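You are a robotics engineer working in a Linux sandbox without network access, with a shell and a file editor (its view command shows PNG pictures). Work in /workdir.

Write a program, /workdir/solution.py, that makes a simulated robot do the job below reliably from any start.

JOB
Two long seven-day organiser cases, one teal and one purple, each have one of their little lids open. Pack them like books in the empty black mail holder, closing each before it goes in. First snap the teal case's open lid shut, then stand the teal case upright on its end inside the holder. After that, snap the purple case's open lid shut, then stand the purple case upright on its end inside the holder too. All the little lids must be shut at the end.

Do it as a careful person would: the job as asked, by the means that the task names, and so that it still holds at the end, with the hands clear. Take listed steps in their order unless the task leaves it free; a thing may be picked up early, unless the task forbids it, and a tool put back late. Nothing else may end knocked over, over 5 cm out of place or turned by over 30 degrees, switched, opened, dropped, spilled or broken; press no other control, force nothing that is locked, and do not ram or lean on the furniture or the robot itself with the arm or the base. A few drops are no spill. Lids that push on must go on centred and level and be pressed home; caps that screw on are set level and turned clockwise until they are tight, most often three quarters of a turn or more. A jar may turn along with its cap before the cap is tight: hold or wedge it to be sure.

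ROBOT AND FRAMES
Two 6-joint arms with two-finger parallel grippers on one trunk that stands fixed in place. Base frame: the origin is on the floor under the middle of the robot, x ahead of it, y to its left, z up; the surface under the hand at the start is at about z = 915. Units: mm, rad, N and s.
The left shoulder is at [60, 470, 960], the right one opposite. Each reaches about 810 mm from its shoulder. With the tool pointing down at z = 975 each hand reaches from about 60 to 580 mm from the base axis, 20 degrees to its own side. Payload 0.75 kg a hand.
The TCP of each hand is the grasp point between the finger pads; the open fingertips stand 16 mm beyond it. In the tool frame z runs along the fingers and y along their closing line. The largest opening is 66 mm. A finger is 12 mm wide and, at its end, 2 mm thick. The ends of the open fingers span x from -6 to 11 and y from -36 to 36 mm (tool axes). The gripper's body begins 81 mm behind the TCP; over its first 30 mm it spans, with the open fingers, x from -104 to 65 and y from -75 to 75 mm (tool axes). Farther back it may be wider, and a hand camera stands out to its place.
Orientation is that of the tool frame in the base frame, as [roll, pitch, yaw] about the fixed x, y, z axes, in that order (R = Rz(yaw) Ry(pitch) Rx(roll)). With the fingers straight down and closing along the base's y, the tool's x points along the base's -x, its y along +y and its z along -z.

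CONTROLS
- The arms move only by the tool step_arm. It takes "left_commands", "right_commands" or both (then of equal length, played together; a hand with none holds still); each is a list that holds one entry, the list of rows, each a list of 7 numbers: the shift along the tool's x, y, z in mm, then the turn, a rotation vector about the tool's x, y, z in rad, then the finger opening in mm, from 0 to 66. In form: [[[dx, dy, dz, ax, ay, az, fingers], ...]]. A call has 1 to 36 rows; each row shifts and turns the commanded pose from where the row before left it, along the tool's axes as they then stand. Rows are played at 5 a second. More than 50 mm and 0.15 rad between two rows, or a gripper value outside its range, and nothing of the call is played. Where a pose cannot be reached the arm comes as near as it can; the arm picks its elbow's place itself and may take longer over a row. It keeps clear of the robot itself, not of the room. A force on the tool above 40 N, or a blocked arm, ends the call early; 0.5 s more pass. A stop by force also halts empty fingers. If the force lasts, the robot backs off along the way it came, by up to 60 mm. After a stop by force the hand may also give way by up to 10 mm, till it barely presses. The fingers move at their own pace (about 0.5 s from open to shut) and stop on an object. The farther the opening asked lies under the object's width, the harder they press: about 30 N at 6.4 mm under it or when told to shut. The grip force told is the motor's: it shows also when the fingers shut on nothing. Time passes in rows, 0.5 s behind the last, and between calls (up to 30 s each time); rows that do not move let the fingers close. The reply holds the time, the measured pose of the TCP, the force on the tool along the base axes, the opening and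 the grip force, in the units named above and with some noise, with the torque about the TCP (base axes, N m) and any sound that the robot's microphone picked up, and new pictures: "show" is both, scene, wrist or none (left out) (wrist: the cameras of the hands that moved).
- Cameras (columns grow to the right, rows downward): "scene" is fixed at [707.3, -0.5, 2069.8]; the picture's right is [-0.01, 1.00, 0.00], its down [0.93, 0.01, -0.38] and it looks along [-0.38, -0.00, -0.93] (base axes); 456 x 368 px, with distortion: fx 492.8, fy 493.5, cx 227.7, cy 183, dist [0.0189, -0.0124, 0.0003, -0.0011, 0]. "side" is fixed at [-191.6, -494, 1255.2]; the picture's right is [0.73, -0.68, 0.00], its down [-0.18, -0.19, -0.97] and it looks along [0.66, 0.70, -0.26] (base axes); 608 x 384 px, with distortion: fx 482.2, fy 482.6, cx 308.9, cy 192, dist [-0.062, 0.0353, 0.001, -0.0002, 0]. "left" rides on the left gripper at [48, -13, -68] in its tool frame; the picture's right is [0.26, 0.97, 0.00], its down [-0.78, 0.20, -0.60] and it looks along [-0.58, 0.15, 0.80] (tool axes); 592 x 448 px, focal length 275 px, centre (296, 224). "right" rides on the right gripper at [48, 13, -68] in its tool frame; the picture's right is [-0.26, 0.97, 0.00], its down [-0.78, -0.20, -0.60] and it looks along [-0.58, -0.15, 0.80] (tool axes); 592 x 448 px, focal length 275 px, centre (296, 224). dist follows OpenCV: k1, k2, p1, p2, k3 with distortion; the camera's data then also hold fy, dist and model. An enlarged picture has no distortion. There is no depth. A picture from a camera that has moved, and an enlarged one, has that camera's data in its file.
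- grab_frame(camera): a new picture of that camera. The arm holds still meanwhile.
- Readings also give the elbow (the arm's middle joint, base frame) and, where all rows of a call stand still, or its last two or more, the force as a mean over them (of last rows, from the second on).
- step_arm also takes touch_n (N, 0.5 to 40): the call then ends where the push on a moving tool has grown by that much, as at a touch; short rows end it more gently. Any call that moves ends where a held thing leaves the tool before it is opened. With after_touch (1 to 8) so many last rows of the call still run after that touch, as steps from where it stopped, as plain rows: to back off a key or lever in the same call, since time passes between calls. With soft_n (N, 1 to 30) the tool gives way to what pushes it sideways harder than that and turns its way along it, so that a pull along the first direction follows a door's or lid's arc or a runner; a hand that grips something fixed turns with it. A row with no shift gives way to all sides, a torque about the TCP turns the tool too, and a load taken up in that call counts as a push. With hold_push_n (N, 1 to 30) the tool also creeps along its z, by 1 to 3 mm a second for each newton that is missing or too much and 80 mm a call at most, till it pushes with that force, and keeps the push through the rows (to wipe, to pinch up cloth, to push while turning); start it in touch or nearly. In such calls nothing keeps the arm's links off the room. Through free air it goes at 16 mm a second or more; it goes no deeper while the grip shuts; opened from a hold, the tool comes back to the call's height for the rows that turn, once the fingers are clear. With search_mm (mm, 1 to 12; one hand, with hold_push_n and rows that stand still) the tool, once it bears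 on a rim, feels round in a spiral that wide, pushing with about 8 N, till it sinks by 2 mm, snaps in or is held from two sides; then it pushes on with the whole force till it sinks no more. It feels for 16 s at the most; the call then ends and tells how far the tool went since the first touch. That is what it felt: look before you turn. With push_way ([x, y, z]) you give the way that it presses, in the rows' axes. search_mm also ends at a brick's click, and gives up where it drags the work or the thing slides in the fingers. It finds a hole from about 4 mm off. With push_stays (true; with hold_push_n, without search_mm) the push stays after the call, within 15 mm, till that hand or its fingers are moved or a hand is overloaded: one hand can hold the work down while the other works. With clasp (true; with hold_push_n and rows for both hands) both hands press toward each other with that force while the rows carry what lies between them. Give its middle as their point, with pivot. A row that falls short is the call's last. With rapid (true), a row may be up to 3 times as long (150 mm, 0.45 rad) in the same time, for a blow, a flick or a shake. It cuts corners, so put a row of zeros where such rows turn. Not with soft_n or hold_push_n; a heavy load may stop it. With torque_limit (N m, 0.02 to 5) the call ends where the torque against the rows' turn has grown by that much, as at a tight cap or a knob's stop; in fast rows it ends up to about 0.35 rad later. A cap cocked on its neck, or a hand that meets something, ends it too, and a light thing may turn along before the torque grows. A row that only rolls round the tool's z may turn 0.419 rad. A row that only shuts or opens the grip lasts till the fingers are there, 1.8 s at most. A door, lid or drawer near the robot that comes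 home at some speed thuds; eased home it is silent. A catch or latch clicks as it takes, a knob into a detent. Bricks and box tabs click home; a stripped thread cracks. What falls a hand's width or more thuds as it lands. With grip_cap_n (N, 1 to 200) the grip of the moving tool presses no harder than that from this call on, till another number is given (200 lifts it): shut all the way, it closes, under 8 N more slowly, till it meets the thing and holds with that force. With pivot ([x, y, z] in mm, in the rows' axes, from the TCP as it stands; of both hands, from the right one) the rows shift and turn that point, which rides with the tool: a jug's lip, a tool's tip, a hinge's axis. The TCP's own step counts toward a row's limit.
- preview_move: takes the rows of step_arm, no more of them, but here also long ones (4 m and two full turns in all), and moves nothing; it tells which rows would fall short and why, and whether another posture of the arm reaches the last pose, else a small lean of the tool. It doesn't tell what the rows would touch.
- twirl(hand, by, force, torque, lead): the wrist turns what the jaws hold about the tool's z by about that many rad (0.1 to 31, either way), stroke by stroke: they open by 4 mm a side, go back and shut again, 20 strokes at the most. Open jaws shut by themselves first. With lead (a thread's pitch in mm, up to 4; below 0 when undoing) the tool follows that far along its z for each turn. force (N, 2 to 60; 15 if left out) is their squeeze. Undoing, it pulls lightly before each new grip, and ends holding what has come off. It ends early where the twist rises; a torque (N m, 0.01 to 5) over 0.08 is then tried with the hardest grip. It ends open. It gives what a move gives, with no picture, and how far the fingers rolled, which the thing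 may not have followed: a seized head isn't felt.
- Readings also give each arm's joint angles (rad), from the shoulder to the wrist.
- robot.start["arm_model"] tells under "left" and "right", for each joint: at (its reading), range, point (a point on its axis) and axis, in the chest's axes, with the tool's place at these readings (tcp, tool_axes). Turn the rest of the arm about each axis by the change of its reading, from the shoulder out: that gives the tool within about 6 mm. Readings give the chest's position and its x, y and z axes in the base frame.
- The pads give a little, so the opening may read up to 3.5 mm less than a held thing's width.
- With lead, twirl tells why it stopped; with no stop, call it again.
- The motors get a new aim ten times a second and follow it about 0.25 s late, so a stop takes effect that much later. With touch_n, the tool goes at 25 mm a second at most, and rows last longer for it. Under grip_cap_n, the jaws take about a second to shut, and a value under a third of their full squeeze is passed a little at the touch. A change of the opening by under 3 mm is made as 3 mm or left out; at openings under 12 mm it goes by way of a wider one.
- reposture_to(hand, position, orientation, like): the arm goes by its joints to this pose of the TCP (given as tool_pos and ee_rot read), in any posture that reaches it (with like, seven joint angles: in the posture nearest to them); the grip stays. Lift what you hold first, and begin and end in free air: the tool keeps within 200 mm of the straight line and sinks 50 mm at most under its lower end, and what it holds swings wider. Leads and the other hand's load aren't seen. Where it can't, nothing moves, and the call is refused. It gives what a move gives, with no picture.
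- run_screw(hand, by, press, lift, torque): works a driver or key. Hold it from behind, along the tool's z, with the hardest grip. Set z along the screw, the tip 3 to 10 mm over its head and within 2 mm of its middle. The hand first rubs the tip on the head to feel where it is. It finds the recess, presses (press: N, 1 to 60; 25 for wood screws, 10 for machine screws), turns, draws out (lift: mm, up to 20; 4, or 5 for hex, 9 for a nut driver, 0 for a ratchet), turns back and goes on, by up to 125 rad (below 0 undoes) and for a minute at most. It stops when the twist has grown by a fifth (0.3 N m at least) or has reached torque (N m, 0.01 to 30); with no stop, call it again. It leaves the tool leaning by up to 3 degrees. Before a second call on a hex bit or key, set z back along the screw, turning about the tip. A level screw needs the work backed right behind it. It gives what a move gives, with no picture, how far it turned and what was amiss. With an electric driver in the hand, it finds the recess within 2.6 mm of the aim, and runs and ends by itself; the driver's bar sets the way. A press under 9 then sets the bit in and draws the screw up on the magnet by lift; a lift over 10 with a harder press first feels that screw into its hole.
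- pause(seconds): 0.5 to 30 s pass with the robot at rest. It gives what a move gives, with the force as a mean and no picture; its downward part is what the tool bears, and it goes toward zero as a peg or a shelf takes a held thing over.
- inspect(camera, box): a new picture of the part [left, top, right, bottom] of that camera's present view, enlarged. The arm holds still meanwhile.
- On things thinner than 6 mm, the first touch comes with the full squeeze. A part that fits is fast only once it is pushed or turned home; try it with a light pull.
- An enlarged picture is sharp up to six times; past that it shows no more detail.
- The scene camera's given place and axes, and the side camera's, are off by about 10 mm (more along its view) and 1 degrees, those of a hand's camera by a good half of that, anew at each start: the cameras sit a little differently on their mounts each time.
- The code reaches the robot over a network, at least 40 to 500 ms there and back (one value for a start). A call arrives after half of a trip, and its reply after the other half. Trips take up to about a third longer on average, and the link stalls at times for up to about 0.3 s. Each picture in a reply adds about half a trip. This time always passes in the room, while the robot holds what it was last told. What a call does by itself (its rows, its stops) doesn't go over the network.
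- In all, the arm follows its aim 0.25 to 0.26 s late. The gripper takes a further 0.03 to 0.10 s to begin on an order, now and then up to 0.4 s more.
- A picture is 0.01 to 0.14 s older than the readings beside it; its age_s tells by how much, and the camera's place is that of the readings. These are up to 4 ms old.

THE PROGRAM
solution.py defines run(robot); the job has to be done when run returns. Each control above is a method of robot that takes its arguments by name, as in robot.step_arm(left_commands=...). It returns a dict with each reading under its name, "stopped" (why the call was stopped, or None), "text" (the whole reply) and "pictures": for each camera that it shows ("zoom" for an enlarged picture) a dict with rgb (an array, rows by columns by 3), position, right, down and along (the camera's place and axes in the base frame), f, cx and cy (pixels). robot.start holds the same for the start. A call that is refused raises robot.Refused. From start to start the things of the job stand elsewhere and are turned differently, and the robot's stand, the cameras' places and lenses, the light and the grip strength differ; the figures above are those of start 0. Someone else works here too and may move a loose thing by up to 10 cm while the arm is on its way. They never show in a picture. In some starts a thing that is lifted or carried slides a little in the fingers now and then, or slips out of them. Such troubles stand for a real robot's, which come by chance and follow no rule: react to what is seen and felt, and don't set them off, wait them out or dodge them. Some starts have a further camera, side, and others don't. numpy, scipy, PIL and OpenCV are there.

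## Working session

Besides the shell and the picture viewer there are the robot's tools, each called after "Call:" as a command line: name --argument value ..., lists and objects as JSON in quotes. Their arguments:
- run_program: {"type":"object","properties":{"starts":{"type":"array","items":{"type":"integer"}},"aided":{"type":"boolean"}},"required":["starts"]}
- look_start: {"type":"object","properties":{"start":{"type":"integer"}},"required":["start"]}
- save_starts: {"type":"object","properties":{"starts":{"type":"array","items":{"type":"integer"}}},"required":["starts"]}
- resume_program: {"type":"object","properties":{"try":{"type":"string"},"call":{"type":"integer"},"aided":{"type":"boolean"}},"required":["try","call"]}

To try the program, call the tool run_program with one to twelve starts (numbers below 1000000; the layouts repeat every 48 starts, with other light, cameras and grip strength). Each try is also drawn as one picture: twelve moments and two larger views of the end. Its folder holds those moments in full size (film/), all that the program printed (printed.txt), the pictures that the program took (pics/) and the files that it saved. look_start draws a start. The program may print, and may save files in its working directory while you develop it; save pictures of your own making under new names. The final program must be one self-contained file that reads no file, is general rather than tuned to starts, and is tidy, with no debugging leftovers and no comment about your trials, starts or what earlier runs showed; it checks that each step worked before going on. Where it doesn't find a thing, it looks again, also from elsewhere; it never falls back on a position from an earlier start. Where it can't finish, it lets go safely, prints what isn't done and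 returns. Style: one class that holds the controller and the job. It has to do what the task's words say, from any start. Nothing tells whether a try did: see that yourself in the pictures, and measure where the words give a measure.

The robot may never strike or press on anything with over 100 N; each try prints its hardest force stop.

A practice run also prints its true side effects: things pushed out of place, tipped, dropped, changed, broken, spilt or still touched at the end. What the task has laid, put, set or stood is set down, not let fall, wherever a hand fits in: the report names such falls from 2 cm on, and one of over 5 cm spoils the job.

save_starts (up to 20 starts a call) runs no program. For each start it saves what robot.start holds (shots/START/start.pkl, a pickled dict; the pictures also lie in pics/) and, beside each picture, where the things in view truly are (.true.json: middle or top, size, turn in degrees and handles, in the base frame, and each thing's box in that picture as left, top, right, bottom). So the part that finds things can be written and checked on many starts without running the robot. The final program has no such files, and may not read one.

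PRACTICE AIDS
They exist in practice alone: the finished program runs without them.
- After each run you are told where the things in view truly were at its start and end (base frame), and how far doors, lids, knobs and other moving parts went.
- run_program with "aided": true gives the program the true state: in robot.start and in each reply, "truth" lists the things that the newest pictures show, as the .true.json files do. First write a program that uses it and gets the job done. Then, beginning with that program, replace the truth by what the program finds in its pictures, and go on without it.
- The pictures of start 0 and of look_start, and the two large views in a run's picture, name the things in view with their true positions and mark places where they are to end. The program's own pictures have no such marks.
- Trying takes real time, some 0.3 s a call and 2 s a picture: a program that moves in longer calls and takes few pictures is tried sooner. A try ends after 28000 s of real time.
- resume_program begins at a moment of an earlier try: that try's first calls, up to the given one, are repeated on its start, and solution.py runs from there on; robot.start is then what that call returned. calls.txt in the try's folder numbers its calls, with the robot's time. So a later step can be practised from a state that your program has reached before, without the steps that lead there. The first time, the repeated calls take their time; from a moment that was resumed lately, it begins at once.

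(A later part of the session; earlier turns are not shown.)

Call:
run_program --starts '[446,453,445,452,457,468,479,473,444,451]' --aided true

```text
start 446: the program ran to its end; ended at 885 s after 501 calls; force stops 1, the hardest at 40 N; side effects: none; picture: runs/022_start446/film.png
truly, at the start (base frame, mm): wednesday lid middle [472.0, -96.0, 971.0], turned to 70.0 degrees (shut 0.0, open 110.0); pill organiser middle [475.0, -108.0, 928.0], turned 15.0 degrees; mail holder top [375.0, 20.0, 919.0], turned 0.0 degrees; spare friday lid middle [297.0, -224.0, 971.0], turned to 70.0 degrees (shut 0.0, open 110.0); pill organiser middle [366.0, -224.0, 928.0], turned 169.0 degrees; spare thursday lid middle [334.0, -210.0, 943.0], turned to -0.0 degrees (shut 0.0, open 110.0); spare saturday lid middle [267.0, -197.0, 943.0], turned to -0.0 degrees (shut 0.0, open 110.0); spare wednesday lid middle [367.0, -216.0, 943.0], turned to -0.0 degrees (shut 0.0, open 110.0); sun lotion tube middle [405.0, -365.0, 965.0], turned -155.0 degrees; spare tuesday lid middle [401.0, -223.0, 943.0], turned to -0.0 degrees (shut 0.0, open 110.0); hand cream tube middle [470.0, -345.0, 982.0], turned -165.0 degrees; spare monday lid middle [434.0, -229.0, 943.0], turned to -0.0 degrees (shut 0.0, open 110.0); sunday lid middle [378.0, -142.0, 943.0], turned to -0.0 degrees (shut 0.0, open 110.0); spare sunday lid middle [468.0, -235.0, 943.0], turned to -0.0 degrees (shut 0.0, open 110.0); craft glue bottle middle [455.0, -450.0, 990.0], turned 180.0 degrees; monday lid middle [411.0, -133.0, 943.0], turned to -0.0 degrees (shut 0.0, open 110.0)
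truly, at the end (base frame, mm): wednesday lid middle [388.0, 1.0, 1038.0], turned to 0.0 degrees (shut 0.0, open 110.0); pill organiser middle [396.0, 16.0, 1038.0], turned -101.0 degrees; mail holder top [425.0, 18.0, 919.0], turned -1.0 degrees; spare friday lid middle [491.0, -2.0, 1106.0], turned to 0.0 degrees (shut 0.0, open 110.0); pill organiser middle [483.0, 14.0, 1038.0], turned 71.0 degrees; monday lid middle [388.0, 1.0, 1106.0], turned to 0.0 degrees (shut 0.0, open 110.0); sunday lid middle [388.0, 1.0, 1140.0], turned to 0.0 degrees (shut 0.0, open 110.0); tuesday lid middle [388.0, 1.0, 1072.0], turned to 0.0 degrees (shut 0.0, open 110.0)
truly, parts that move: wednesday lid turns from 0 (shut) to 110 (open) degrees: 70 at the start, -0 to 70 on the way, 0 at the end; spare friday lid turns from 0 (shut) to 110 (open) degrees: 70 at the start, -0 to 70 on the way, 0 at the end; spare thursday lid turns from 0 (shut) to 110 (open) degrees: -0 at the start, -0 to -0 on the way, 0 at the end; spare saturday lid turns from 0 (shut) to 110 (open) degrees: -0 at the start, -0 to -0 on the way, 0 at the end; spare wednesday lid turns from 0 (shut) to 110 (open) degrees: -0 at the start, -0 to 0.1 on the way, 0 at the end; spare tuesday lid turns from 0 (shut) to 110 (open) degrees: -0 at the start, -0 to -0 on the way, 0 at the end; spare monday lid turns from 0 (shut) to 110 (open) degrees: -0 at the start, -0 to -0 on the way, 0 at the end; sunday lid turns from 0 (shut) to 110 (open) degrees: -0 at the start, -0 to -0 on the way, 0 at the end
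setback: the purple case has not come down
setback: the right arm has met something
setback: the right hand is held up
setback: the teal case is not seen where it should be

start 453: the program ran to its end; ended at 922 s after 467 calls; force stops 0; side effects: none; picture: runs/022_start453/film.png
truly, at the start (base frame, mm): wednesday lid middle [465.0, -103.0, 971.0], turned to 70.0 degrees (shut 0.0, open 110.0); pill organiser middle [464.0, -115.0, 928.0], turned -6.0 degrees; mail holder top [375.0, 20.0, 919.0], turned 0.0 degrees; spare friday lid middle [306.0, -210.0, 971.0], turned to 70.0 degrees (shut 0.0, open 110.0); pill organiser middle [374.0, -198.0, 928.0], turned 179.0 degrees; mail holder middle [375.0, 20.0, 1040.0], turned 0.0 degrees; spare thursday lid middle [340.0, -190.0, 943.0], turned to -0.0 degrees (shut 0.0, open 110.0); spare saturday lid middle [272.0, -189.0, 943.0], turned to -0.0 degrees (shut 0.0, open 110.0); sun lotion tube middle [405.0, -365.0, 965.0], turned -155.0 degrees; spare wednesday lid middle [374.0, -190.0, 943.0], turned to -0.0 degrees (shut 0.0, open 110.0); sunday lid middle [362.0, -112.0, 943.0], turned to -0.0 degrees (shut 0.0, open 110.0); spare tuesday lid middle [408.0, -190.0, 943.0], turned to -0.0 degrees (shut 0.0, open 110.0); hand cream tube middle [470.0, -345.0, 982.0], turned -165.0 degrees; monday lid middle [395.0, -116.0, 943.0], turned to -0.0 degrees (shut 0.0, open 110.0); spare monday lid middle [442.0, -191.0, 943.0], turned to -0.0 degrees (shut 0.0, open 110.0); tuesday lid middle [429.0, -120.0, 943.0], turned to -0.0 degrees (shut 0.0, open 110.0)
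truly, at the end (base frame, mm): wednesday lid middle [444.0, 0.0, 1038.0], turned to 0.0 degrees (shut 0.0, open 110.0); pill organiser middle [436.0, 15.0, 1038.0], turned 80.0 degrees; mail holder top [382.0, 19.0, 919.0], turned 0.0 degrees; spare friday lid middle [345.0, -3.0, 970.0], turned to 0.0 degrees (shut 0.0, open 110.0); pill organiser middle [355.0, 11.0, 1038.0], turned -91.0 degrees
truly, parts that move: wednesday lid turns from 0 (shut) to 110 (open) degrees: 70 at the start, -0 to 70 on the way, 0 at the end; spare friday lid turns from 0 (shut) to 110 (open) degrees: 70 at the start, -0 to 70 on the way, 0 at the end; spare thursday lid turns from 0 (shut) to 110 (open) degrees: -0 at the start, -0 to -0 on the way, 0 at the end; spare saturday lid turns from 0 (shut) to 110 (open) degrees: -0 at the start, -0 to -0 on the way, 0 at the end; spare wednesday lid turns from 0 (shut) to 110 (open) degrees: -0 at the start, -0 to -0 on the way, 0 at the end; sunday lid turns from 0 (shut) to 110 (open) degrees: -0 at the start, -0 to -0 on the way, 0 at the end; spare tuesday lid turns from 0 (shut) to 110 (open) degrees: -0 at the start, -0 to -0 on the way, 0 at the end; monday lid turns from 0 (shut) to 110 (open) degrees: -0 at the start, -0 to -0 on the way, 0 at the end

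start 445: the program ran to its end; ended at 523 s after 317 calls; force stops 0; side effects: none; picture: runs/022_start445/film.png
truly, at the start (base frame, mm): wednesday lid middle [400.0, -33.0, 971.0], turned to 70.0 degrees (shut 0.0, open 110.0); pill organiser middle [400.0, -20.0, 928.0], turned 180.0 degrees; mail holder top [375.0, 120.0, 919.0], turned 0.0 degrees; spare friday lid middle [394.0, -113.0, 971.0], turned to 70.0 degrees (shut 0.0, open 110.0); pill organiser middle [463.0, -122.0, 928.0], turned 162.0 degrees; mail holder middle [375.0, 120.0, 1040.0], turned 0.0 degrees; saturday lid middle [298.0, -12.0, 943.0], turned to -0.0 degrees (shut 0.0, open 110.0); friday lid middle [332.0, -12.0, 943.0], turned to -0.0 degrees (shut 0.0, open 110.0); thursday lid middle [366.0, -12.0, 943.0], turned to -0.0 degrees (shut 0.0, open 110.0); spare saturday lid middle [369.0, -82.0, 943.0], turned to -0.0 degrees (shut 0.0, open 110.0); tuesday lid middle [434.0, -12.0, 943.0], turned to -0.0 degrees (shut 0.0, open 110.0); spare thursday lid middle [433.0, -104.0, 943.0], turned to -0.0 degrees (shut 0.0, open 110.0); monday lid middle [468.0, -12.0, 943.0], turned to -0.0 degrees (shut 0.0, open 110.0); sun lotion tube middle [405.0, -265.0, 965.0], turned -155.0 degrees; spare wednesday lid middle [466.0, -114.0, 943.0], turned to -0.0 degrees (shut 0.0, open 110.0); sunday lid middle [502.0, -12.0, 943.0], turned to -0.0 degrees (shut 0.0, open 110.0)
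truly, at the end (base frame, mm): wednesday lid middle [449.0, 105.0, 1038.0], turned to 0.0 degrees (shut 0.0, open 110.0); pill organiser middle [445.0, 122.0, 1038.0], turned -85.0 degrees; mail holder top [374.0, 120.0, 919.0], turned 0.0 degrees; spare friday lid middle [348.0, 100.0, 1106.0], turned to 0.0 degrees (shut 0.0, open 110.0); pill organiser middle [340.0, 116.0, 1038.0], turned 85.0 degrees
truly, parts that move: wednesday lid turns from 0 (shut) to 110 (open) degrees: 70 at the start, -0 to 70 on the way, 0 at the end; spare friday lid turns from 0 (shut) to 110 (open) degrees: 70 at the start, -0 to 70 on the way, 0 at the end; saturday lid turns from 0 (shut) to 110 (open) degrees: -0 at the start, -0 to -0 on the way, 0 at the end; friday lid turns from 0 (shut) to 110 (open) degrees: -0 at the start, -0 to -0 on the way, 0 at the end; thursday lid turns from 0 (shut) to 110 (open) degrees: -0 at the start, -0 to -0 on the way, 0 at the end; spare saturday lid turns from 0 (shut) to 110 (open) degrees: -0 at the start, -0 to -0 on the way, 0 at the end; tuesday lid turns from 0 (shut) to 110 (open) degrees: -0 at the start, -0 to -0 on the way, 0 at the end; spare thursday lid turns from 0 (shut) to 110 (open) degrees: -0 at the start, -0 to -0 on the way, 0 at the end
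setback: the purple case has slipped out of the fingers

start 452: the program ran to its end; ended at 1361 s after 704 calls; force stops 2, the hardest at 40 N; side effects: mail holder was pushed out of place; picture: runs/022_start452/film.png
truly, at the start (base frame, mm): wednesday lid middle [394.0, -92.0, 971.0], turned to 70.0 degrees (shut 0.0, open 110.0); pill organiser middle [392.0, -104.0, 928.0], turned -11.0 degrees; mail holder top [375.0, 20.0, 919.0], turned 0.0 degrees; spare friday lid middle [340.0, -222.0, 971.0], turned to 70.0 degrees (shut 0.0, open 110.0); pill organiser middle [409.0, -220.0, 928.0], turned 171.0 degrees; mail holder middle [375.0, 20.0, 1040.0], turned 0.0 degrees; sun lotion tube middle [405.0, -365.0, 965.0], turned -155.0 degrees; hand cream tube middle [470.0, -345.0, 982.0], turned -165.0 degrees; craft glue bottle middle [455.0, -450.0, 990.0], turned 180.0 degrees; sunday lid middle [290.0, -93.0, 943.0], turned to -0.0 degrees (shut 0.0, open 110.0); monday lid middle [324.0, -99.0, 943.0], turned to -0.0 degrees (shut 0.0, open 110.0); tuesday lid middle [357.0, -106.0, 943.0], turned to -0.0 degrees (shut 0.0, open 110.0); spare thursday lid middle [377.0, -207.0, 943.0], turned to -0.0 degrees (shut 0.0, open 110.0); spare wednesday lid middle [410.0, -212.0, 943.0], turned to -0.0 degrees (shut 0.0, open 110.0); spare saturday lid middle [309.0, -196.0, 943.0], turned to -0.0 degrees (shut 0.0, open 110.0); spare tuesday lid middle [444.0, -217.0, 943.0], turned to -0.0 degrees (shut 0.0, open 110.0)
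truly, at the end (base frame, mm): wednesday lid middle [409.0, -57.0, 1038.0], turned to 0.0 degrees (shut 0.0, open 110.0); pill organiser middle [401.0, -41.0, 1038.0], turned 164.0 degrees; pill organiser middle [294.0, -68.0, 1038.0], turned 65.0 degrees; spare monday lid middle [277.0, -62.0, 1106.0], turned to 0.0 degrees (shut 0.0, open 110.0); spare sunday lid middle [277.0, -63.0, 1140.0], turned to 0.0 degrees (shut 0.0, open 110.0); spare tuesday lid middle [278.0, -62.0, 1072.0], turned to 0.0 degrees (shut 0.0, open 110.0); spare wednesday lid middle [278.0, -62.0, 1038.0], turned to 0.0 degrees (shut 0.0, open 110.0); spare thursday lid middle [278.0, -62.0, 1004.0], turned to 0.0 degrees (shut 0.0, open 110.0); spare saturday lid middle [278.0, -62.0, 936.0], turned to 0.0 degrees (shut 0.0, open 110.0); mail holder middle [348.0, -52.0, 1040.0], turned 9.0 degrees
truly, parts that move: wednesday lid turns from 0 (shut) to 110 (open) degrees: 70 at the start, -0 to 70 on the way, 0 at the end; spare friday lid turns from 0 (shut) to 110 (open) degrees: 70 at the start, -0 to 70 on the way, 0 at the end; sunday lid turns from 0 (shut) to 110 (open) degrees: -0 at the start, -0 to -0 on the way, 0 at the end; monday lid turns from 0 (shut) to 110 (open) degrees: -0 at the start, -0 to -0 on the way, 0 at the end; tuesday lid turns from 0 (shut) to 110 (open) degrees: -0 at the start, -0 to -0 on the way, 0 at the end; spare thursday lid turns from 0 (shut) to 110 (open) degrees: -0 at the start, -0 to -0 on the way, 0 at the end; spare wednesday lid turns from 0 (shut) to 110 (open) degrees: -0 at the start, -0 to -0 on the way, 0 at the end; spare saturday lid turns from 0 (shut) to 110 (open) degrees: -0 at the start, -0 to -0 on the way, 0 at the end
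setback: the purple case has slipped out of the fingers
setback: the teal case is not seen where it should be
setback: the teal case is not seen where it should be
setback: the teal case is not seen where it should be
setback: the fingers have not got the teal case as planned
setback: there is no safe grasp on the teal case

start 457: the program ran to its end; ended at 624 s after 234 calls; force stops 0; side effects: none; picture: runs/022_start457/film.png
truly, at the start (base frame, mm): wednesday lid middle [516.0, -84.0, 971.0], turned to 70.0 degrees (shut 0.0, open 110.0); pill organiser middle [518.0, -96.0, 928.0], turned 10.0 degrees; mail holder top [375.0, 20.0, 919.0], turned 0.0 degrees; spare friday lid middle [508.0, -217.0, 971.0], turned to 70.0 degrees (shut 0.0, open 110.0); pill organiser middle [439.0, -213.0, 928.0], turned -14.0 degrees; sun lotion tube middle [405.0, -365.0, 965.0], turned -155.0 degrees; hand cream tube middle [470.0, -345.0, 982.0], turned -165.0 degrees; craft glue bottle middle [455.0, -450.0, 990.0], turned 180.0 degrees; spare tuesday lid middle [404.0, -213.0, 943.0], turned to -0.0 degrees (shut 0.0, open 110.0); spare monday lid middle [371.0, -205.0, 943.0], turned to -0.0 degrees (shut 0.0, open 110.0); spare wednesday lid middle [437.0, -221.0, 943.0], turned to -0.0 degrees (shut 0.0, open 110.0); spare sunday lid middle [338.0, -197.0, 943.0], turned to -0.0 degrees (shut 0.0, open 110.0); spare thursday lid middle [470.0, -229.0, 943.0], turned to -0.0 degrees (shut 0.0, open 110.0); spare saturday lid middle [536.0, -245.0, 943.0], turned to -0.0 degrees (shut 0.0, open 110.0); powder jar middle [605.0, -375.0, 982.0], turned -120.0 degrees; supplement bottle middle [580.0, -465.0, 970.0], turned 180.0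 degrees
truly, at the end (base frame, mm): wednesday lid middle [367.0, 32.0, 1004.0], turned to -0.0 degrees (shut 0.0, open 110.0); pill organiser middle [360.0, 41.0, 991.0], turned -4.0 degrees; spare friday lid middle [508.0, -217.0, 971.0], turned to 70.0 degrees (shut 0.0, open 110.0); pill organiser middle [439.0, -213.0, 928.0], turned -14.0 degrees; sunday lid middle [280.0, 39.0, 1056.0], turned to -0.0 degrees (shut 0.0, open 110.0); monday lid middle [309.0, 36.0, 1039.0], turned to -0.0 degrees (shut 0.0, open 110.0); spare sunday lid middle [338.0, -197.0, 943.0], turned to -0.0 degrees (shut 0.0, open 110.0); tuesday lid middle [338.0, 34.0, 1022.0], turned to -0.0 degrees (shut 0.0, open 110.0)
truly, parts that move: wednesday lid turns from 0 (shut) to 110 (open) degrees: 70 at the start, -0 to 70 on the way, -0 at the end; spare friday lid turns from 0 (shut) to 110 (open) degrees: 70 at the start, 70 to 70 on the way, 70 at the end; spare tuesday lid turns from 0 (shut) to 110 (open) degrees: -0 at the start, -0 to -0 on the way, -0 at the end; spare monday lid turns from 0 (shut) to 110 (open) degrees: -0 at the start, -0 to -0 on the way, -0 at the end; spare wednesday lid turns from 0 (shut) to 110 (open) degrees: -0 at the start, -0 to -0 on the way, -0 at the end; spare sunday lid turns from 0 (shut) to 110 (open) degrees: -0 at the start, -0 to -0 on the way, -0 at the end; spare thursday lid turns from 0 (shut) to 110 (open) degrees: -0 at the start, -0 to -0 on the way, -0 at the end; spare saturday lid turns from 0 (shut) to 110 (open) degrees: -0 at the start, -0 to -0 on the way, -0 at the end
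setback: the teal case has slipped out of the fingers
setback: the teal case has slipped out of the fingers
setback: the teal case is not seen where it should be
setback: the teal case is not seen where it should be
setback: the teal case is not seen where it should be
setback: the teal case is not seen where it should be
setback: the teal case is not seen where it should be
setback: the teal case is not seen where it should be
not done: the teal case doesn't stand in the holder
not done: a lid of the purple case is open
not done: the purple case doesn't stand in the holder

start 468: the program ran to its end; ended at 384 s after 234 calls; force stops 0; side effects: none; picture: runs/022_start468/film.png
truly, at the start (base frame, mm): wednesday lid middle [324.0, -171.0, 971.0], turned to 70.0 degrees (shut 0.0, open 110.0); pill organiser middle [322.0, -158.0, 928.0], turned -171.0 degrees; mail holder top [325.0, -30.0, 919.0], turned 0.0 degrees; spare friday lid middle [427.0, -271.0, 971.0], turned to 70.0 degrees (shut 0.0, open 110.0); pill organiser middle [358.0, -275.0, 928.0], turned -7.0 degrees; craft glue bottle middle [405.0, -500.0, 990.0], turned 180.0 degrees; sun lotion tube middle [355.0, -415.0, 965.0], turned -155.0 degrees; hand cream tube middle [420.0, -395.0, 982.0], turned -165.0 degrees; supplement bottle middle [530.0, -515.0, 970.0], turned 180.0 degrees; powder jar middle [555.0, -425.0, 982.0], turned -120.0 degrees; spare thursday lid middle [391.0, -287.0, 943.0], turned to -0.0 degrees (shut 0.0, open 110.0); spare wednesday lid middle [357.0, -283.0, 943.0], turned to -0.0 degrees (shut 0.0, open 110.0); spare tuesday lid middle [323.0, -279.0, 943.0], turned to -0.0 degrees (shut 0.0, open 110.0); spare saturday lid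 middle [458.0, -295.0, 943.0], turned to -0.0 degrees (shut 0.0, open 110.0); spare monday lid middle [289.0, -275.0, 943.0], turned to -0.0 degrees (shut 0.0, open 110.0); spare sunday lid middle [256.0, -271.0, 943.0], turned to -0.0 degrees (shut 0.0, open 110.0)
truly, at the end (base frame, mm): wednesday lid middle [294.0, -56.0, 1038.0], turned to 0.0 degrees (shut 0.0, open 110.0); pill organiser middle [283.0, -43.0, 1038.0], turned 87.0 degrees; spare friday lid middle [379.0, -47.0, 970.0], turned to 0.0 degrees (shut 0.0, open 110.0); pill organiser middle [384.0, -30.0, 1038.0], turned -88.0 degrees; saturday lid middle [294.0, -56.0, 1140.0], turned to 0.0 degrees (shut 0.0, open 110.0); friday lid middle [294.0, -56.0, 1106.0], turned to 0.0 degrees (shut 0.0, open 110.0); thursday lid middle [294.0, -56.0, 1072.0], turned to 0.0 degrees (shut 0.0, open 110.0); tuesday lid middle [294.0, -56.0, 1004.0], turned to 0.0 degrees (shut 0.0, open 110.0); monday lid middle [294.0, -56.0, 970.0], turned to -0.0 degrees (shut 0.0, open 110.0); mail holder middle [325.0, -30.0, 1040.0], turned 0.0 degrees; sunday lid middle [294.0, -56.0, 936.0], turned to 0.0 degrees (shut 0.0, open 110.0); spare monday lid middle [379.0, -47.0, 1106.0], turned to -0.0 degrees (shut 0.0, open 110.0); spare sunday lid middle [379.0, -47.0, 1140.0], turned to 0.0 degrees (shut 0.0, open 110.0); spare tuesday lid middle [379.0, -47.0, 1072.0], turned to -0.0 degrees (shut 0.0, open 110.0); spare wednesday lid middle [379.0, -47.0, 1038.0], turned to 0.0 degrees (shut 0.0, open 110.0)
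truly, parts that move: wednesday lid turns from 0 (shut) to 110 (open) degrees: 70 at the start, -0 to 70 on the way, 0 at the end; spare friday lid turns from 0 (shut) to 110 (open) degrees: 70 at the start, -0 to 70 on the way, 0 at the end; spare thursday lid turns from 0 (shut) to 110 (open) degrees: -0 at the start, -0 to -0 on the way, 0 at the end; spare wednesday lid turns from 0 (shut) to 110 (open) degrees: -0 at the start, -0 to -0 on the way, 0 at the end; spare tuesday lid turns from 0 (shut) to 110 (open) degrees: -0 at the start, -0 to -0 on the way, -0 at the end; spare saturday lid turns from 0 (shut) to 110 (open) degrees: -0 at the start, -0 to -0 on the way, 0 at the end; spare monday lid turns from 0 (shut) to 110 (open) degrees: -0 at the start, -0 to -0 on the way, -0 at the end; spare sunday lid turns from 0 (shut) to 110 (open) degrees: -0 at the start, -0 to -0 on the way, 0 at the end
setback: the right arm fell short

start 479: the program ran to its end; ended at 460 s after 246 calls; force stops 1, the hardest at 46 N; side effects: none; picture: runs/022_start479/film.png
truly, at the start (base frame, mm): wednesday lid middle [373.0, -155.0, 971.0], turned to 70.0 degrees (shut 0.0, open 110.0); pill organiser middle [373.0, -142.0, 928.0], turned -179.0 degrees; mail holder top [325.0, -30.0, 919.0], turned 0.0 degrees; spare friday lid middle [306.0, -276.0, 971.0], turned to 70.0 degrees (shut 0.0, open 110.0); pill organiser middle [375.0, -279.0, 928.0], turned 167.0 degrees; spare saturday lid middle [277.0, -249.0, 943.0], turned to -0.0 degrees (shut 0.0, open 110.0); sun lotion tube middle [355.0, -415.0, 965.0], turned -155.0 degrees; spare thursday lid middle [344.0, -264.0, 943.0], turned to -0.0 degrees (shut 0.0, open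 110.0); spare wednesday lid middle [377.0, -271.0, 943.0], turned to -0.0 degrees (shut 0.0, open 110.0); hand cream tube middle [420.0, -395.0, 982.0], turned -165.0 degrees; spare tuesday lid middle [410.0, -279.0, 943.0], turned to -0.0 degrees (shut 0.0, open 110.0); craft glue bottle middle [405.0, -500.0, 990.0], turned 180.0 degrees; saturday lid middle [271.0, -136.0, 943.0], turned to -0.0 degrees (shut 0.0, open 110.0); spare monday lid middle [443.0, -286.0, 943.0], turned to -0.0 degrees (shut 0.0, open 110.0); friday lid middle [305.0, -135.0, 943.0], turned to -0.0 degrees (shut 0.0, open 110.0); thursday lid middle [339.0, -135.0, 943.0], turned to -0.0 degrees (shut 0.0, open 110.0)
truly, at the end (base frame, mm): wednesday lid middle [293.0, -44.0, 1038.0], turned to 0.0 degrees (shut 0.0, open 110.0); pill organiser middle [302.0, -29.0, 1038.0], turned 64.0 degrees; spare friday lid middle [391.0, -49.0, 1106.0], turned to 0.0 degrees (shut 0.0, open 110.0); pill organiser middle [380.0, -35.0, 1038.0], turned 86.0 degrees; sunday lid middle [293.0, -44.0, 1140.0], turned to 0.0 degrees (shut 0.0, open 110.0); monday lid middle [293.0, -44.0, 1106.0], turned to 0.0 degrees (shut 0.0, open 110.0); tuesday lid middle [293.0, -44.0, 1072.0], turned to 0.0 degrees (shut 0.0, open 110.0); thursday lid middle [293.0, -44.0, 1004.0], turned to 0.0 degrees (shut 0.0, open 110.0); friday lid middle [293.0, -44.0, 970.0], turned to 0.0 degrees (shut 0.0, open 110.0); mail holder middle [326.0, -28.0, 1040.0], turned 0.0 degrees; saturday lid middle [293.0, -44.0, 936.0], turned to 0.0 degrees (shut 0.0, open 110.0); spare saturday lid middle [391.0, -49.0, 1140.0], turned to 0.0 degrees (shut 0.0, open 110.0); spare thursday lid middle [391.0, -49.0, 1072.0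], turned to 0.0 degrees (shut 0.0, open 110.0); spare wednesday lid middle [391.0, -49.0, 1038.0], turned to 0.0 degrees (shut 0.0, open 110.0)
truly, parts that move: wednesday lid turns from 0 (shut) to 110 (open) degrees: 70 at the start, -0 to 70 on the way, 0 at the end; spare friday lid turns from 0 (shut) to 110 (open) degrees: 70 at the start, -0 to 70 on the way, 0 at the end; spare saturday lid turns from 0 (shut) to 110 (open) degrees: -0 at the start, -0 to -0 on the way, 0 at the end; spare thursday lid turns from 0 (shut) to 110 (open) degrees: -0 at the start, -0 to -0 on the way, 0 at the end; spare wednesday lid turns from 0 (shut) to 110 (open) degrees: -0 at the start, -0 to -0 on the way, 0 at the end; spare tuesday lid turns from 0 (shut) to 110 (open) degrees: -0 at the start, -0 to -0 on the way, 0 at the end; saturday lid turns from 0 (shut) to 110 (open) degrees: -0 at the start, -0 to -0 on the way, 0 at the end; spare monday lid turns from 0 (shut) to 110 (open) degrees: -0 at the start, -0 to -0 on the way, 0 at the end
setback: the right arm has met something

start 473: the program ran to its end; ended at 591 s after 293 calls; force stops 2, the hardest at 45 N; side effects: none; picture: runs/022_start473/film.png
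truly, at the start (base frame, mm): wednesday lid middle [359.0, -168.0, 971.0], turned to 70.0 degrees (shut 0.0, open 110.0); pill organiser middle [357.0, -155.0, 928.0], turned -170.0 degrees; mail holder top [325.0, -30.0, 919.0], turned 0.0 degrees; spare friday lid middle [400.0, -274.0, 971.0], turned to 70.0 degrees (shut 0.0, open 110.0); pill organiser middle [332.0, -285.0, 928.0], turned -2.0 degrees; spare tuesday lid middle [298.0, -292.0, 943.0], turned to -0.0 degrees (shut 0.0, open 110.0); spare monday lid middle [264.0, -292.0, 943.0], turned to -0.0 degrees (shut 0.0, open 110.0); spare wednesday lid middle [332.0, -293.0, 943.0], turned to -0.0 degrees (shut 0.0, open 110.0); spare sunday lid middle [230.0, -291.0, 943.0], turned to -0.0 degrees (shut 0.0, open 110.0); spare thursday lid middle [366.0, -294.0, 943.0], turned to -0.0 degrees (shut 0.0, open 110.0); sun lotion tube middle [355.0, -415.0, 965.0], turned -155.0 degrees; hand cream tube middle [420.0, -395.0, 982.0], turned -165.0 degrees; saturday lid middle [255.0, -165.0, 943.0], turned to -0.0 degrees (shut 0.0, open 110.0); friday lid middle [289.0, -159.0, 943.0], turned to -0.0 degrees (shut 0.0, open 110.0); spare saturday lid middle [434.0, -296.0, 943.0], turned to -0.0 degrees (shut 0.0, open 110.0); thursday lid middle [322.0, -153.0, 943.0], turned to -0.0 degrees (shut 0.0, open 110.0)
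truly, at the end (base frame, mm): wednesday lid middle [379.0, -36.0, 1038.0], turned to 0.0 degrees (shut 0.0, open 110.0); pill organiser middle [386.0, -20.0, 1038.0], turned -90.0 degrees; spare friday lid middle [286.0, -45.0, 970.0], turned to 0.0 degrees (shut 0.0, open 110.0); pill organiser middle [295.0, -30.0, 1038.0], turned -89.0 degrees; spare thursday lid middle [286.0, -45.0, 1004.0], turned to 0.0 degrees (shut 0.0, open 110.0); spare wednesday lid middle [286.0, -45.0, 1038.0], turned to 0.0 degrees (shut 0.0, open 110.0); spare saturday lid middle [286.0, -45.0, 936.0], turned to 0.0 degrees (shut 0.0, open 110.0); spare tuesday lid middle [286.0, -45.0, 1072.0], turned to 0.0 degrees (shut 0.0, open 110.0); mail holder middle [324.0, -18.0, 1040.0], turned 5.0 degrees; spare monday lid middle [286.0, -45.0, 1106.0], turned to 0.0 degrees (shut 0.0, open 110.0); spare sunday lid middle [286.0, -45.0, 1140.0], turned to 0.0 degrees (shut 0.0, open 110.0); monday lid middle [379.0, -36.0, 1106.0], turned to 0.0 degrees (shut 0.0, open 110.0); sunday lid middle [379.0, -36.0, 1140.0], turned to 0.0 degrees (shut 0.0, open 110.0); tuesday lid middle [379.0, -36.0, 1072.0], turned to 0.0 degrees (shut 0.0, open 110.0); sun lotion tube middle [355.0, -415.0, 965.0], turned -155.0 degrees; thursday lid middle [379.0, -36.0, 1004.0], turned to -0.0 degrees (shut 0.0, open 110.0)
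truly, parts that move: wednesday lid turns from 0 (shut) to 110 (open) degrees: 70 at the start, -0 to 70 on the way, 0 at the end; spare friday lid turns from 0 (shut) to 110 (open) degrees: 70 at the start, -0 to 70 on the way, 0 at the end; spare tuesday lid turns from 0 (shut) to 110 (open) degrees: -0 at the start, -0 to -0 on the way, 0 at the end; spare monday lid turns from 0 (shut) to 110 (open) degrees: -0 at the start, -0 to -0 on the way, 0 at the end; spare wednesday lid turns from 0 (shut) to 110 (open) degrees: -0 at the start, -0 to -0 on the way, 0 at the end; spare sunday lid turns from 0 (shut) to 110 (open) degrees: -0 at the start, -0 to -0 on the way, 0 at the end; spare thursday lid turns from 0 (shut) to 110 (open) degrees: -0 at the start, -0 to -0 on the way, 0 at the end; saturday lid turns from 0 (shut) to 110 (open) degrees: -0 at the start, -0 to -0 on the way, 0 at the end
setback: the right arm has met something
setback: the right arm has met something

start 444: the program ran to its end; ended at 539 s after 331 calls; force stops 0; side effects: none; picture: runs/022_start444/film.png
truly, at the start (base frame, mm): wednesday lid middle [352.0, 237.0, 971.0], turned to 70.0 degrees (shut 0.0, open 110.0); pill organiser middle [359.0, 226.0, 928.0], turned 35.0 degrees; mail holder top [216.0, 244.0, 919.0], turned 45.0 degrees; spare friday lid middle [446.0, 182.0, 971.0], turned to 70.0 degrees (shut 0.0, open 110.0); pill organiser middle [414.0, 120.0, 928.0], turned 52.0 degrees; supper plan note middle [456.0, 541.0, 1100.0], turned -45.0 degrees; leaf magnet middle [453.0, 538.0, 1213.0], turned -45.0 degrees; saturday lid middle [447.0, 278.0, 943.0], turned to -0.0 degrees (shut 0.0, open 110.0); pizza magnet middle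 [592.0, 401.0, 1105.0], turned -45.0 degrees; friday lid middle [419.0, 259.0, 943.0], turned to -0.0 degrees (shut 0.0, open 110.0); thursday lid middle [392.0, 239.0, 943.0], turned to -0.0 degrees (shut 0.0, open 110.0); lawn magnet middle [589.0, 405.0, 1025.0], turned -45.0 degrees; plumber magnet middle [596.0, 398.0, 1185.0], turned -45.0 degrees; mail holder middle [216.0, 244.0, 1040.0], turned 45.0 degrees; tuesday lid middle [336.0, 200.0, 943.0], turned to -0.0 degrees (shut 0.0, open 110.0); melon magnet middle [486.0, 508.0, 1345.0], turned -45.0 degrees
truly, at the end (base frame, mm): wednesday lid middle [255.0, 282.0, 1038.0], turned to 0.0 degrees (shut 0.0, open 110.0); pill organiser middle [272.0, 277.0, 1038.0], turned 135.0 degrees; mail holder top [216.0, 244.0, 919.0], turned 45.0 degrees; spare friday lid middle [198.0, 201.0, 970.0], turned to 0.0 degrees (shut 0.0, open 110.0); pill organiser middle [201.0, 218.0, 1038.0], turned -42.0 degrees; spare monday lid middle [198.0, 201.0, 1106.0], turned to 0.0 degrees (shut 0.0, open 110.0); spare sunday lid middle [198.0, 201.0, 1140.0], turned to 0.0 degrees (shut 0.0, open 110.0); spare tuesday lid middle [198.0, 201.0, 1072.0], turned to 0.0 degrees (shut 0.0, open 110.0); spare wednesday lid middle [198.0, 201.0, 1038.0], turned to 0.0 degrees (shut 0.0, open 110.0); mail holder middle [216.0, 244.0, 1040.0], turned 45.0 degrees; spare thursday lid middle [198.0, 201.0, 1004.0], turned to 0.0 degrees (shut 0.0, open 110.0); friday lid middle [255.0, 282.0, 1106.0], turned to 0.0 degrees (shut 0.0, open 110.0); saturday lid middle [255.0, 282.0, 1140.0], turned to 0.0 degrees (shut 0.0, open 110.0); thursday lid middle [255.0, 282.0, 1072.0], turned to 0.0 degrees (shut 0.0, open 110.0); tuesday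 lid middle [255.0, 282.0, 1004.0], turned to 0.0 degrees (shut 0.0, open 110.0); spare saturday lid middle [198.0, 201.0, 936.0], turned to 0.0 degrees (shut 0.0, open 110.0)
truly, parts that move: wednesday lid turns from 0 (shut) to 110 (open) degrees: 70 at the start, -0 to 70 on the way, 0 at the end; spare friday lid turns from 0 (shut) to 110 (open) degrees: 70 at the start, -0 to 70 on the way, 0 at the end; saturday lid turns from 0 (shut) to 110 (open) degrees: -0 at the start, -0 to -0 on the way, 0 at the end; friday lid turns from 0 (shut) to 110 (open) degrees: -0 at the start, -0 to 0.1 on the way, 0 at the end; thursday lid turns from 0 (shut) to 110 (open) degrees: -0 at the start, -0 to -0 on the way, 0 at the end; tuesday lid turns from 0 (shut) to 110 (open) degrees: -0 at the start, -0 to -0 on the way, 0 at the end; monday lid turns from 0 (shut) to 110 (open) degrees: -0 at the start, -0 to -0 on the way, 0 at the end; sunday lid turns from 0 (shut) to 110 (open) degrees: -0 at the start, -0 to -0 on the way, 0 at the end

start 451: the program ran to its end; ended at 592 s after 326 calls; force stops 0; side effects: none; picture: runs/022_start451/film.png
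truly, at the start (base frame, mm): wednesday lid middle [323.0, 209.0, 971.0], turned to 70.0 degrees (shut 0.0, open 110.0); pill organiser middle [332.0, 201.0, 928.0], turned 51.0 degrees; mail holder top [216.0, 244.0, 919.0], turned 45.0 degrees; spare friday lid middle [445.0, 126.0, 971.0], turned to 70.0 degrees (shut 0.0, open 110.0); pill organiser middle [390.0, 84.0, 928.0], turned 26.0 degrees; supper plan note middle [456.0, 541.0, 1100.0], turned -45.0 degrees; leaf magnet middle [453.0, 538.0, 1213.0], turned -45.0 degrees; saturday lid middle [403.0, 275.0, 943.0], turned to -0.0 degrees (shut 0.0, open 110.0); pizza magnet middle [592.0, 401.0, 1105.0], turned -45.0 degrees; friday lid middle [382.0, 248.0, 943.0], turned to -0.0 degrees (shut 0.0, open 110.0); lawn magnet middle [589.0, 405.0, 1025.0], turned -45.0 degrees; thursday lid middle [360.0, 222.0, 943.0], turned to -0.0 degrees (shut 0.0, open 110.0); mail holder middle [216.0, 244.0, 1040.0], turned 45.0 degrees; melon magnet middle [486.0, 508.0, 1345.0], turned -45.0 degrees; tuesday lid middle [317.0, 169.0, 943.0], turned to -0.0 degrees (shut 0.0, open 110.0); bath salts jar middle [622.0, 247.0, 1010.0], turned -115.0 degrees
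truly, at the end (base frame, mm): wednesday lid middle [255.0, 280.0, 1038.0], turned to 0.0 degrees (shut 0.0, open 110.0); pill organiser middle [272.0, 275.0, 1038.0], turned 134.0 degrees; mail holder top [216.0, 244.0, 919.0], turned 45.0 degrees; spare friday lid middle [202.0, 202.0, 970.0], turned to 0.0 degrees (shut 0.0, open 110.0); pill organiser middle [203.0, 219.0, 1038.0], turned -43.0 degrees; spare monday lid middle [202.0, 202.0, 1106.0], turned to 0.0 degrees (shut 0.0, open 110.0); spare sunday lid middle [202.0, 202.0, 1140.0], turned to 0.0 degrees (shut 0.0, open 110.0); spare tuesday lid middle [202.0, 202.0, 1072.0], turned to 0.0 degrees (shut 0.0, open 110.0); spare wednesday lid middle [202.0, 202.0, 1038.0], turned to 0.0 degrees (shut 0.0, open 110.0); mail holder middle [216.0, 244.0, 1040.0], turned 45.0 degrees; spare thursday lid middle [202.0, 202.0, 1004.0], turned to 0.0 degrees (shut 0.0, open 110.0); friday lid middle [255.0, 280.0, 1106.0], turned to 0.0 degrees (shut 0.0, open 110.0); saturday lid middle [255.0, 280.0, 1140.0], turned to 0.0 degrees (shut 0.0, open 110.0); thursday lid middle [255.0, 280.0, 1072.0], turned to 0.0 degrees (shut 0.0, open 110.0); tuesday lid middle [255.0, 280.0, 1004.0], turned to 0.0 degrees (shut 0.0, open 110.0); spare saturday lid middle [202.0, 202.0, 936.0], turned to 0.0 degrees (shut 0.0, open 110.0)
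truly, parts that move: wednesday lid turns from 0 (shut) to 110 (open) degrees: 70 at the start, -0 to 70 on the way, 0 at the end; spare friday lid turns from 0 (shut) to 110 (open) degrees: 70 at the start, -0 to 70 on the way, 0 at the end; saturday lid turns from 0 (shut) to 110 (open) degrees: -0 at the start, -0 to -0 on the way, 0 at the end; friday lid turns from 0 (shut) to 110 (open) degrees: -0 at the start, -0 to -0 on the way, 0 at the end; thursday lid turns from 0 (shut) to 110 (open) degrees: -0 at the start, -0 to -0 on the way, 0 at the end; tuesday lid turns from 0 (shut) to 110 (open) degrees: -0 at the start, -0 to -0 on the way, 0 at the end; monday lid turns from 0 (shut) to 110 (open) degrees: -0 at the start, -0 to -0 on the way, 0 at the end; sunday lid turns from 0 (shut) to 110 (open) degrees: -0 at the start, -0 to -0 on the way, 0 at the end
```

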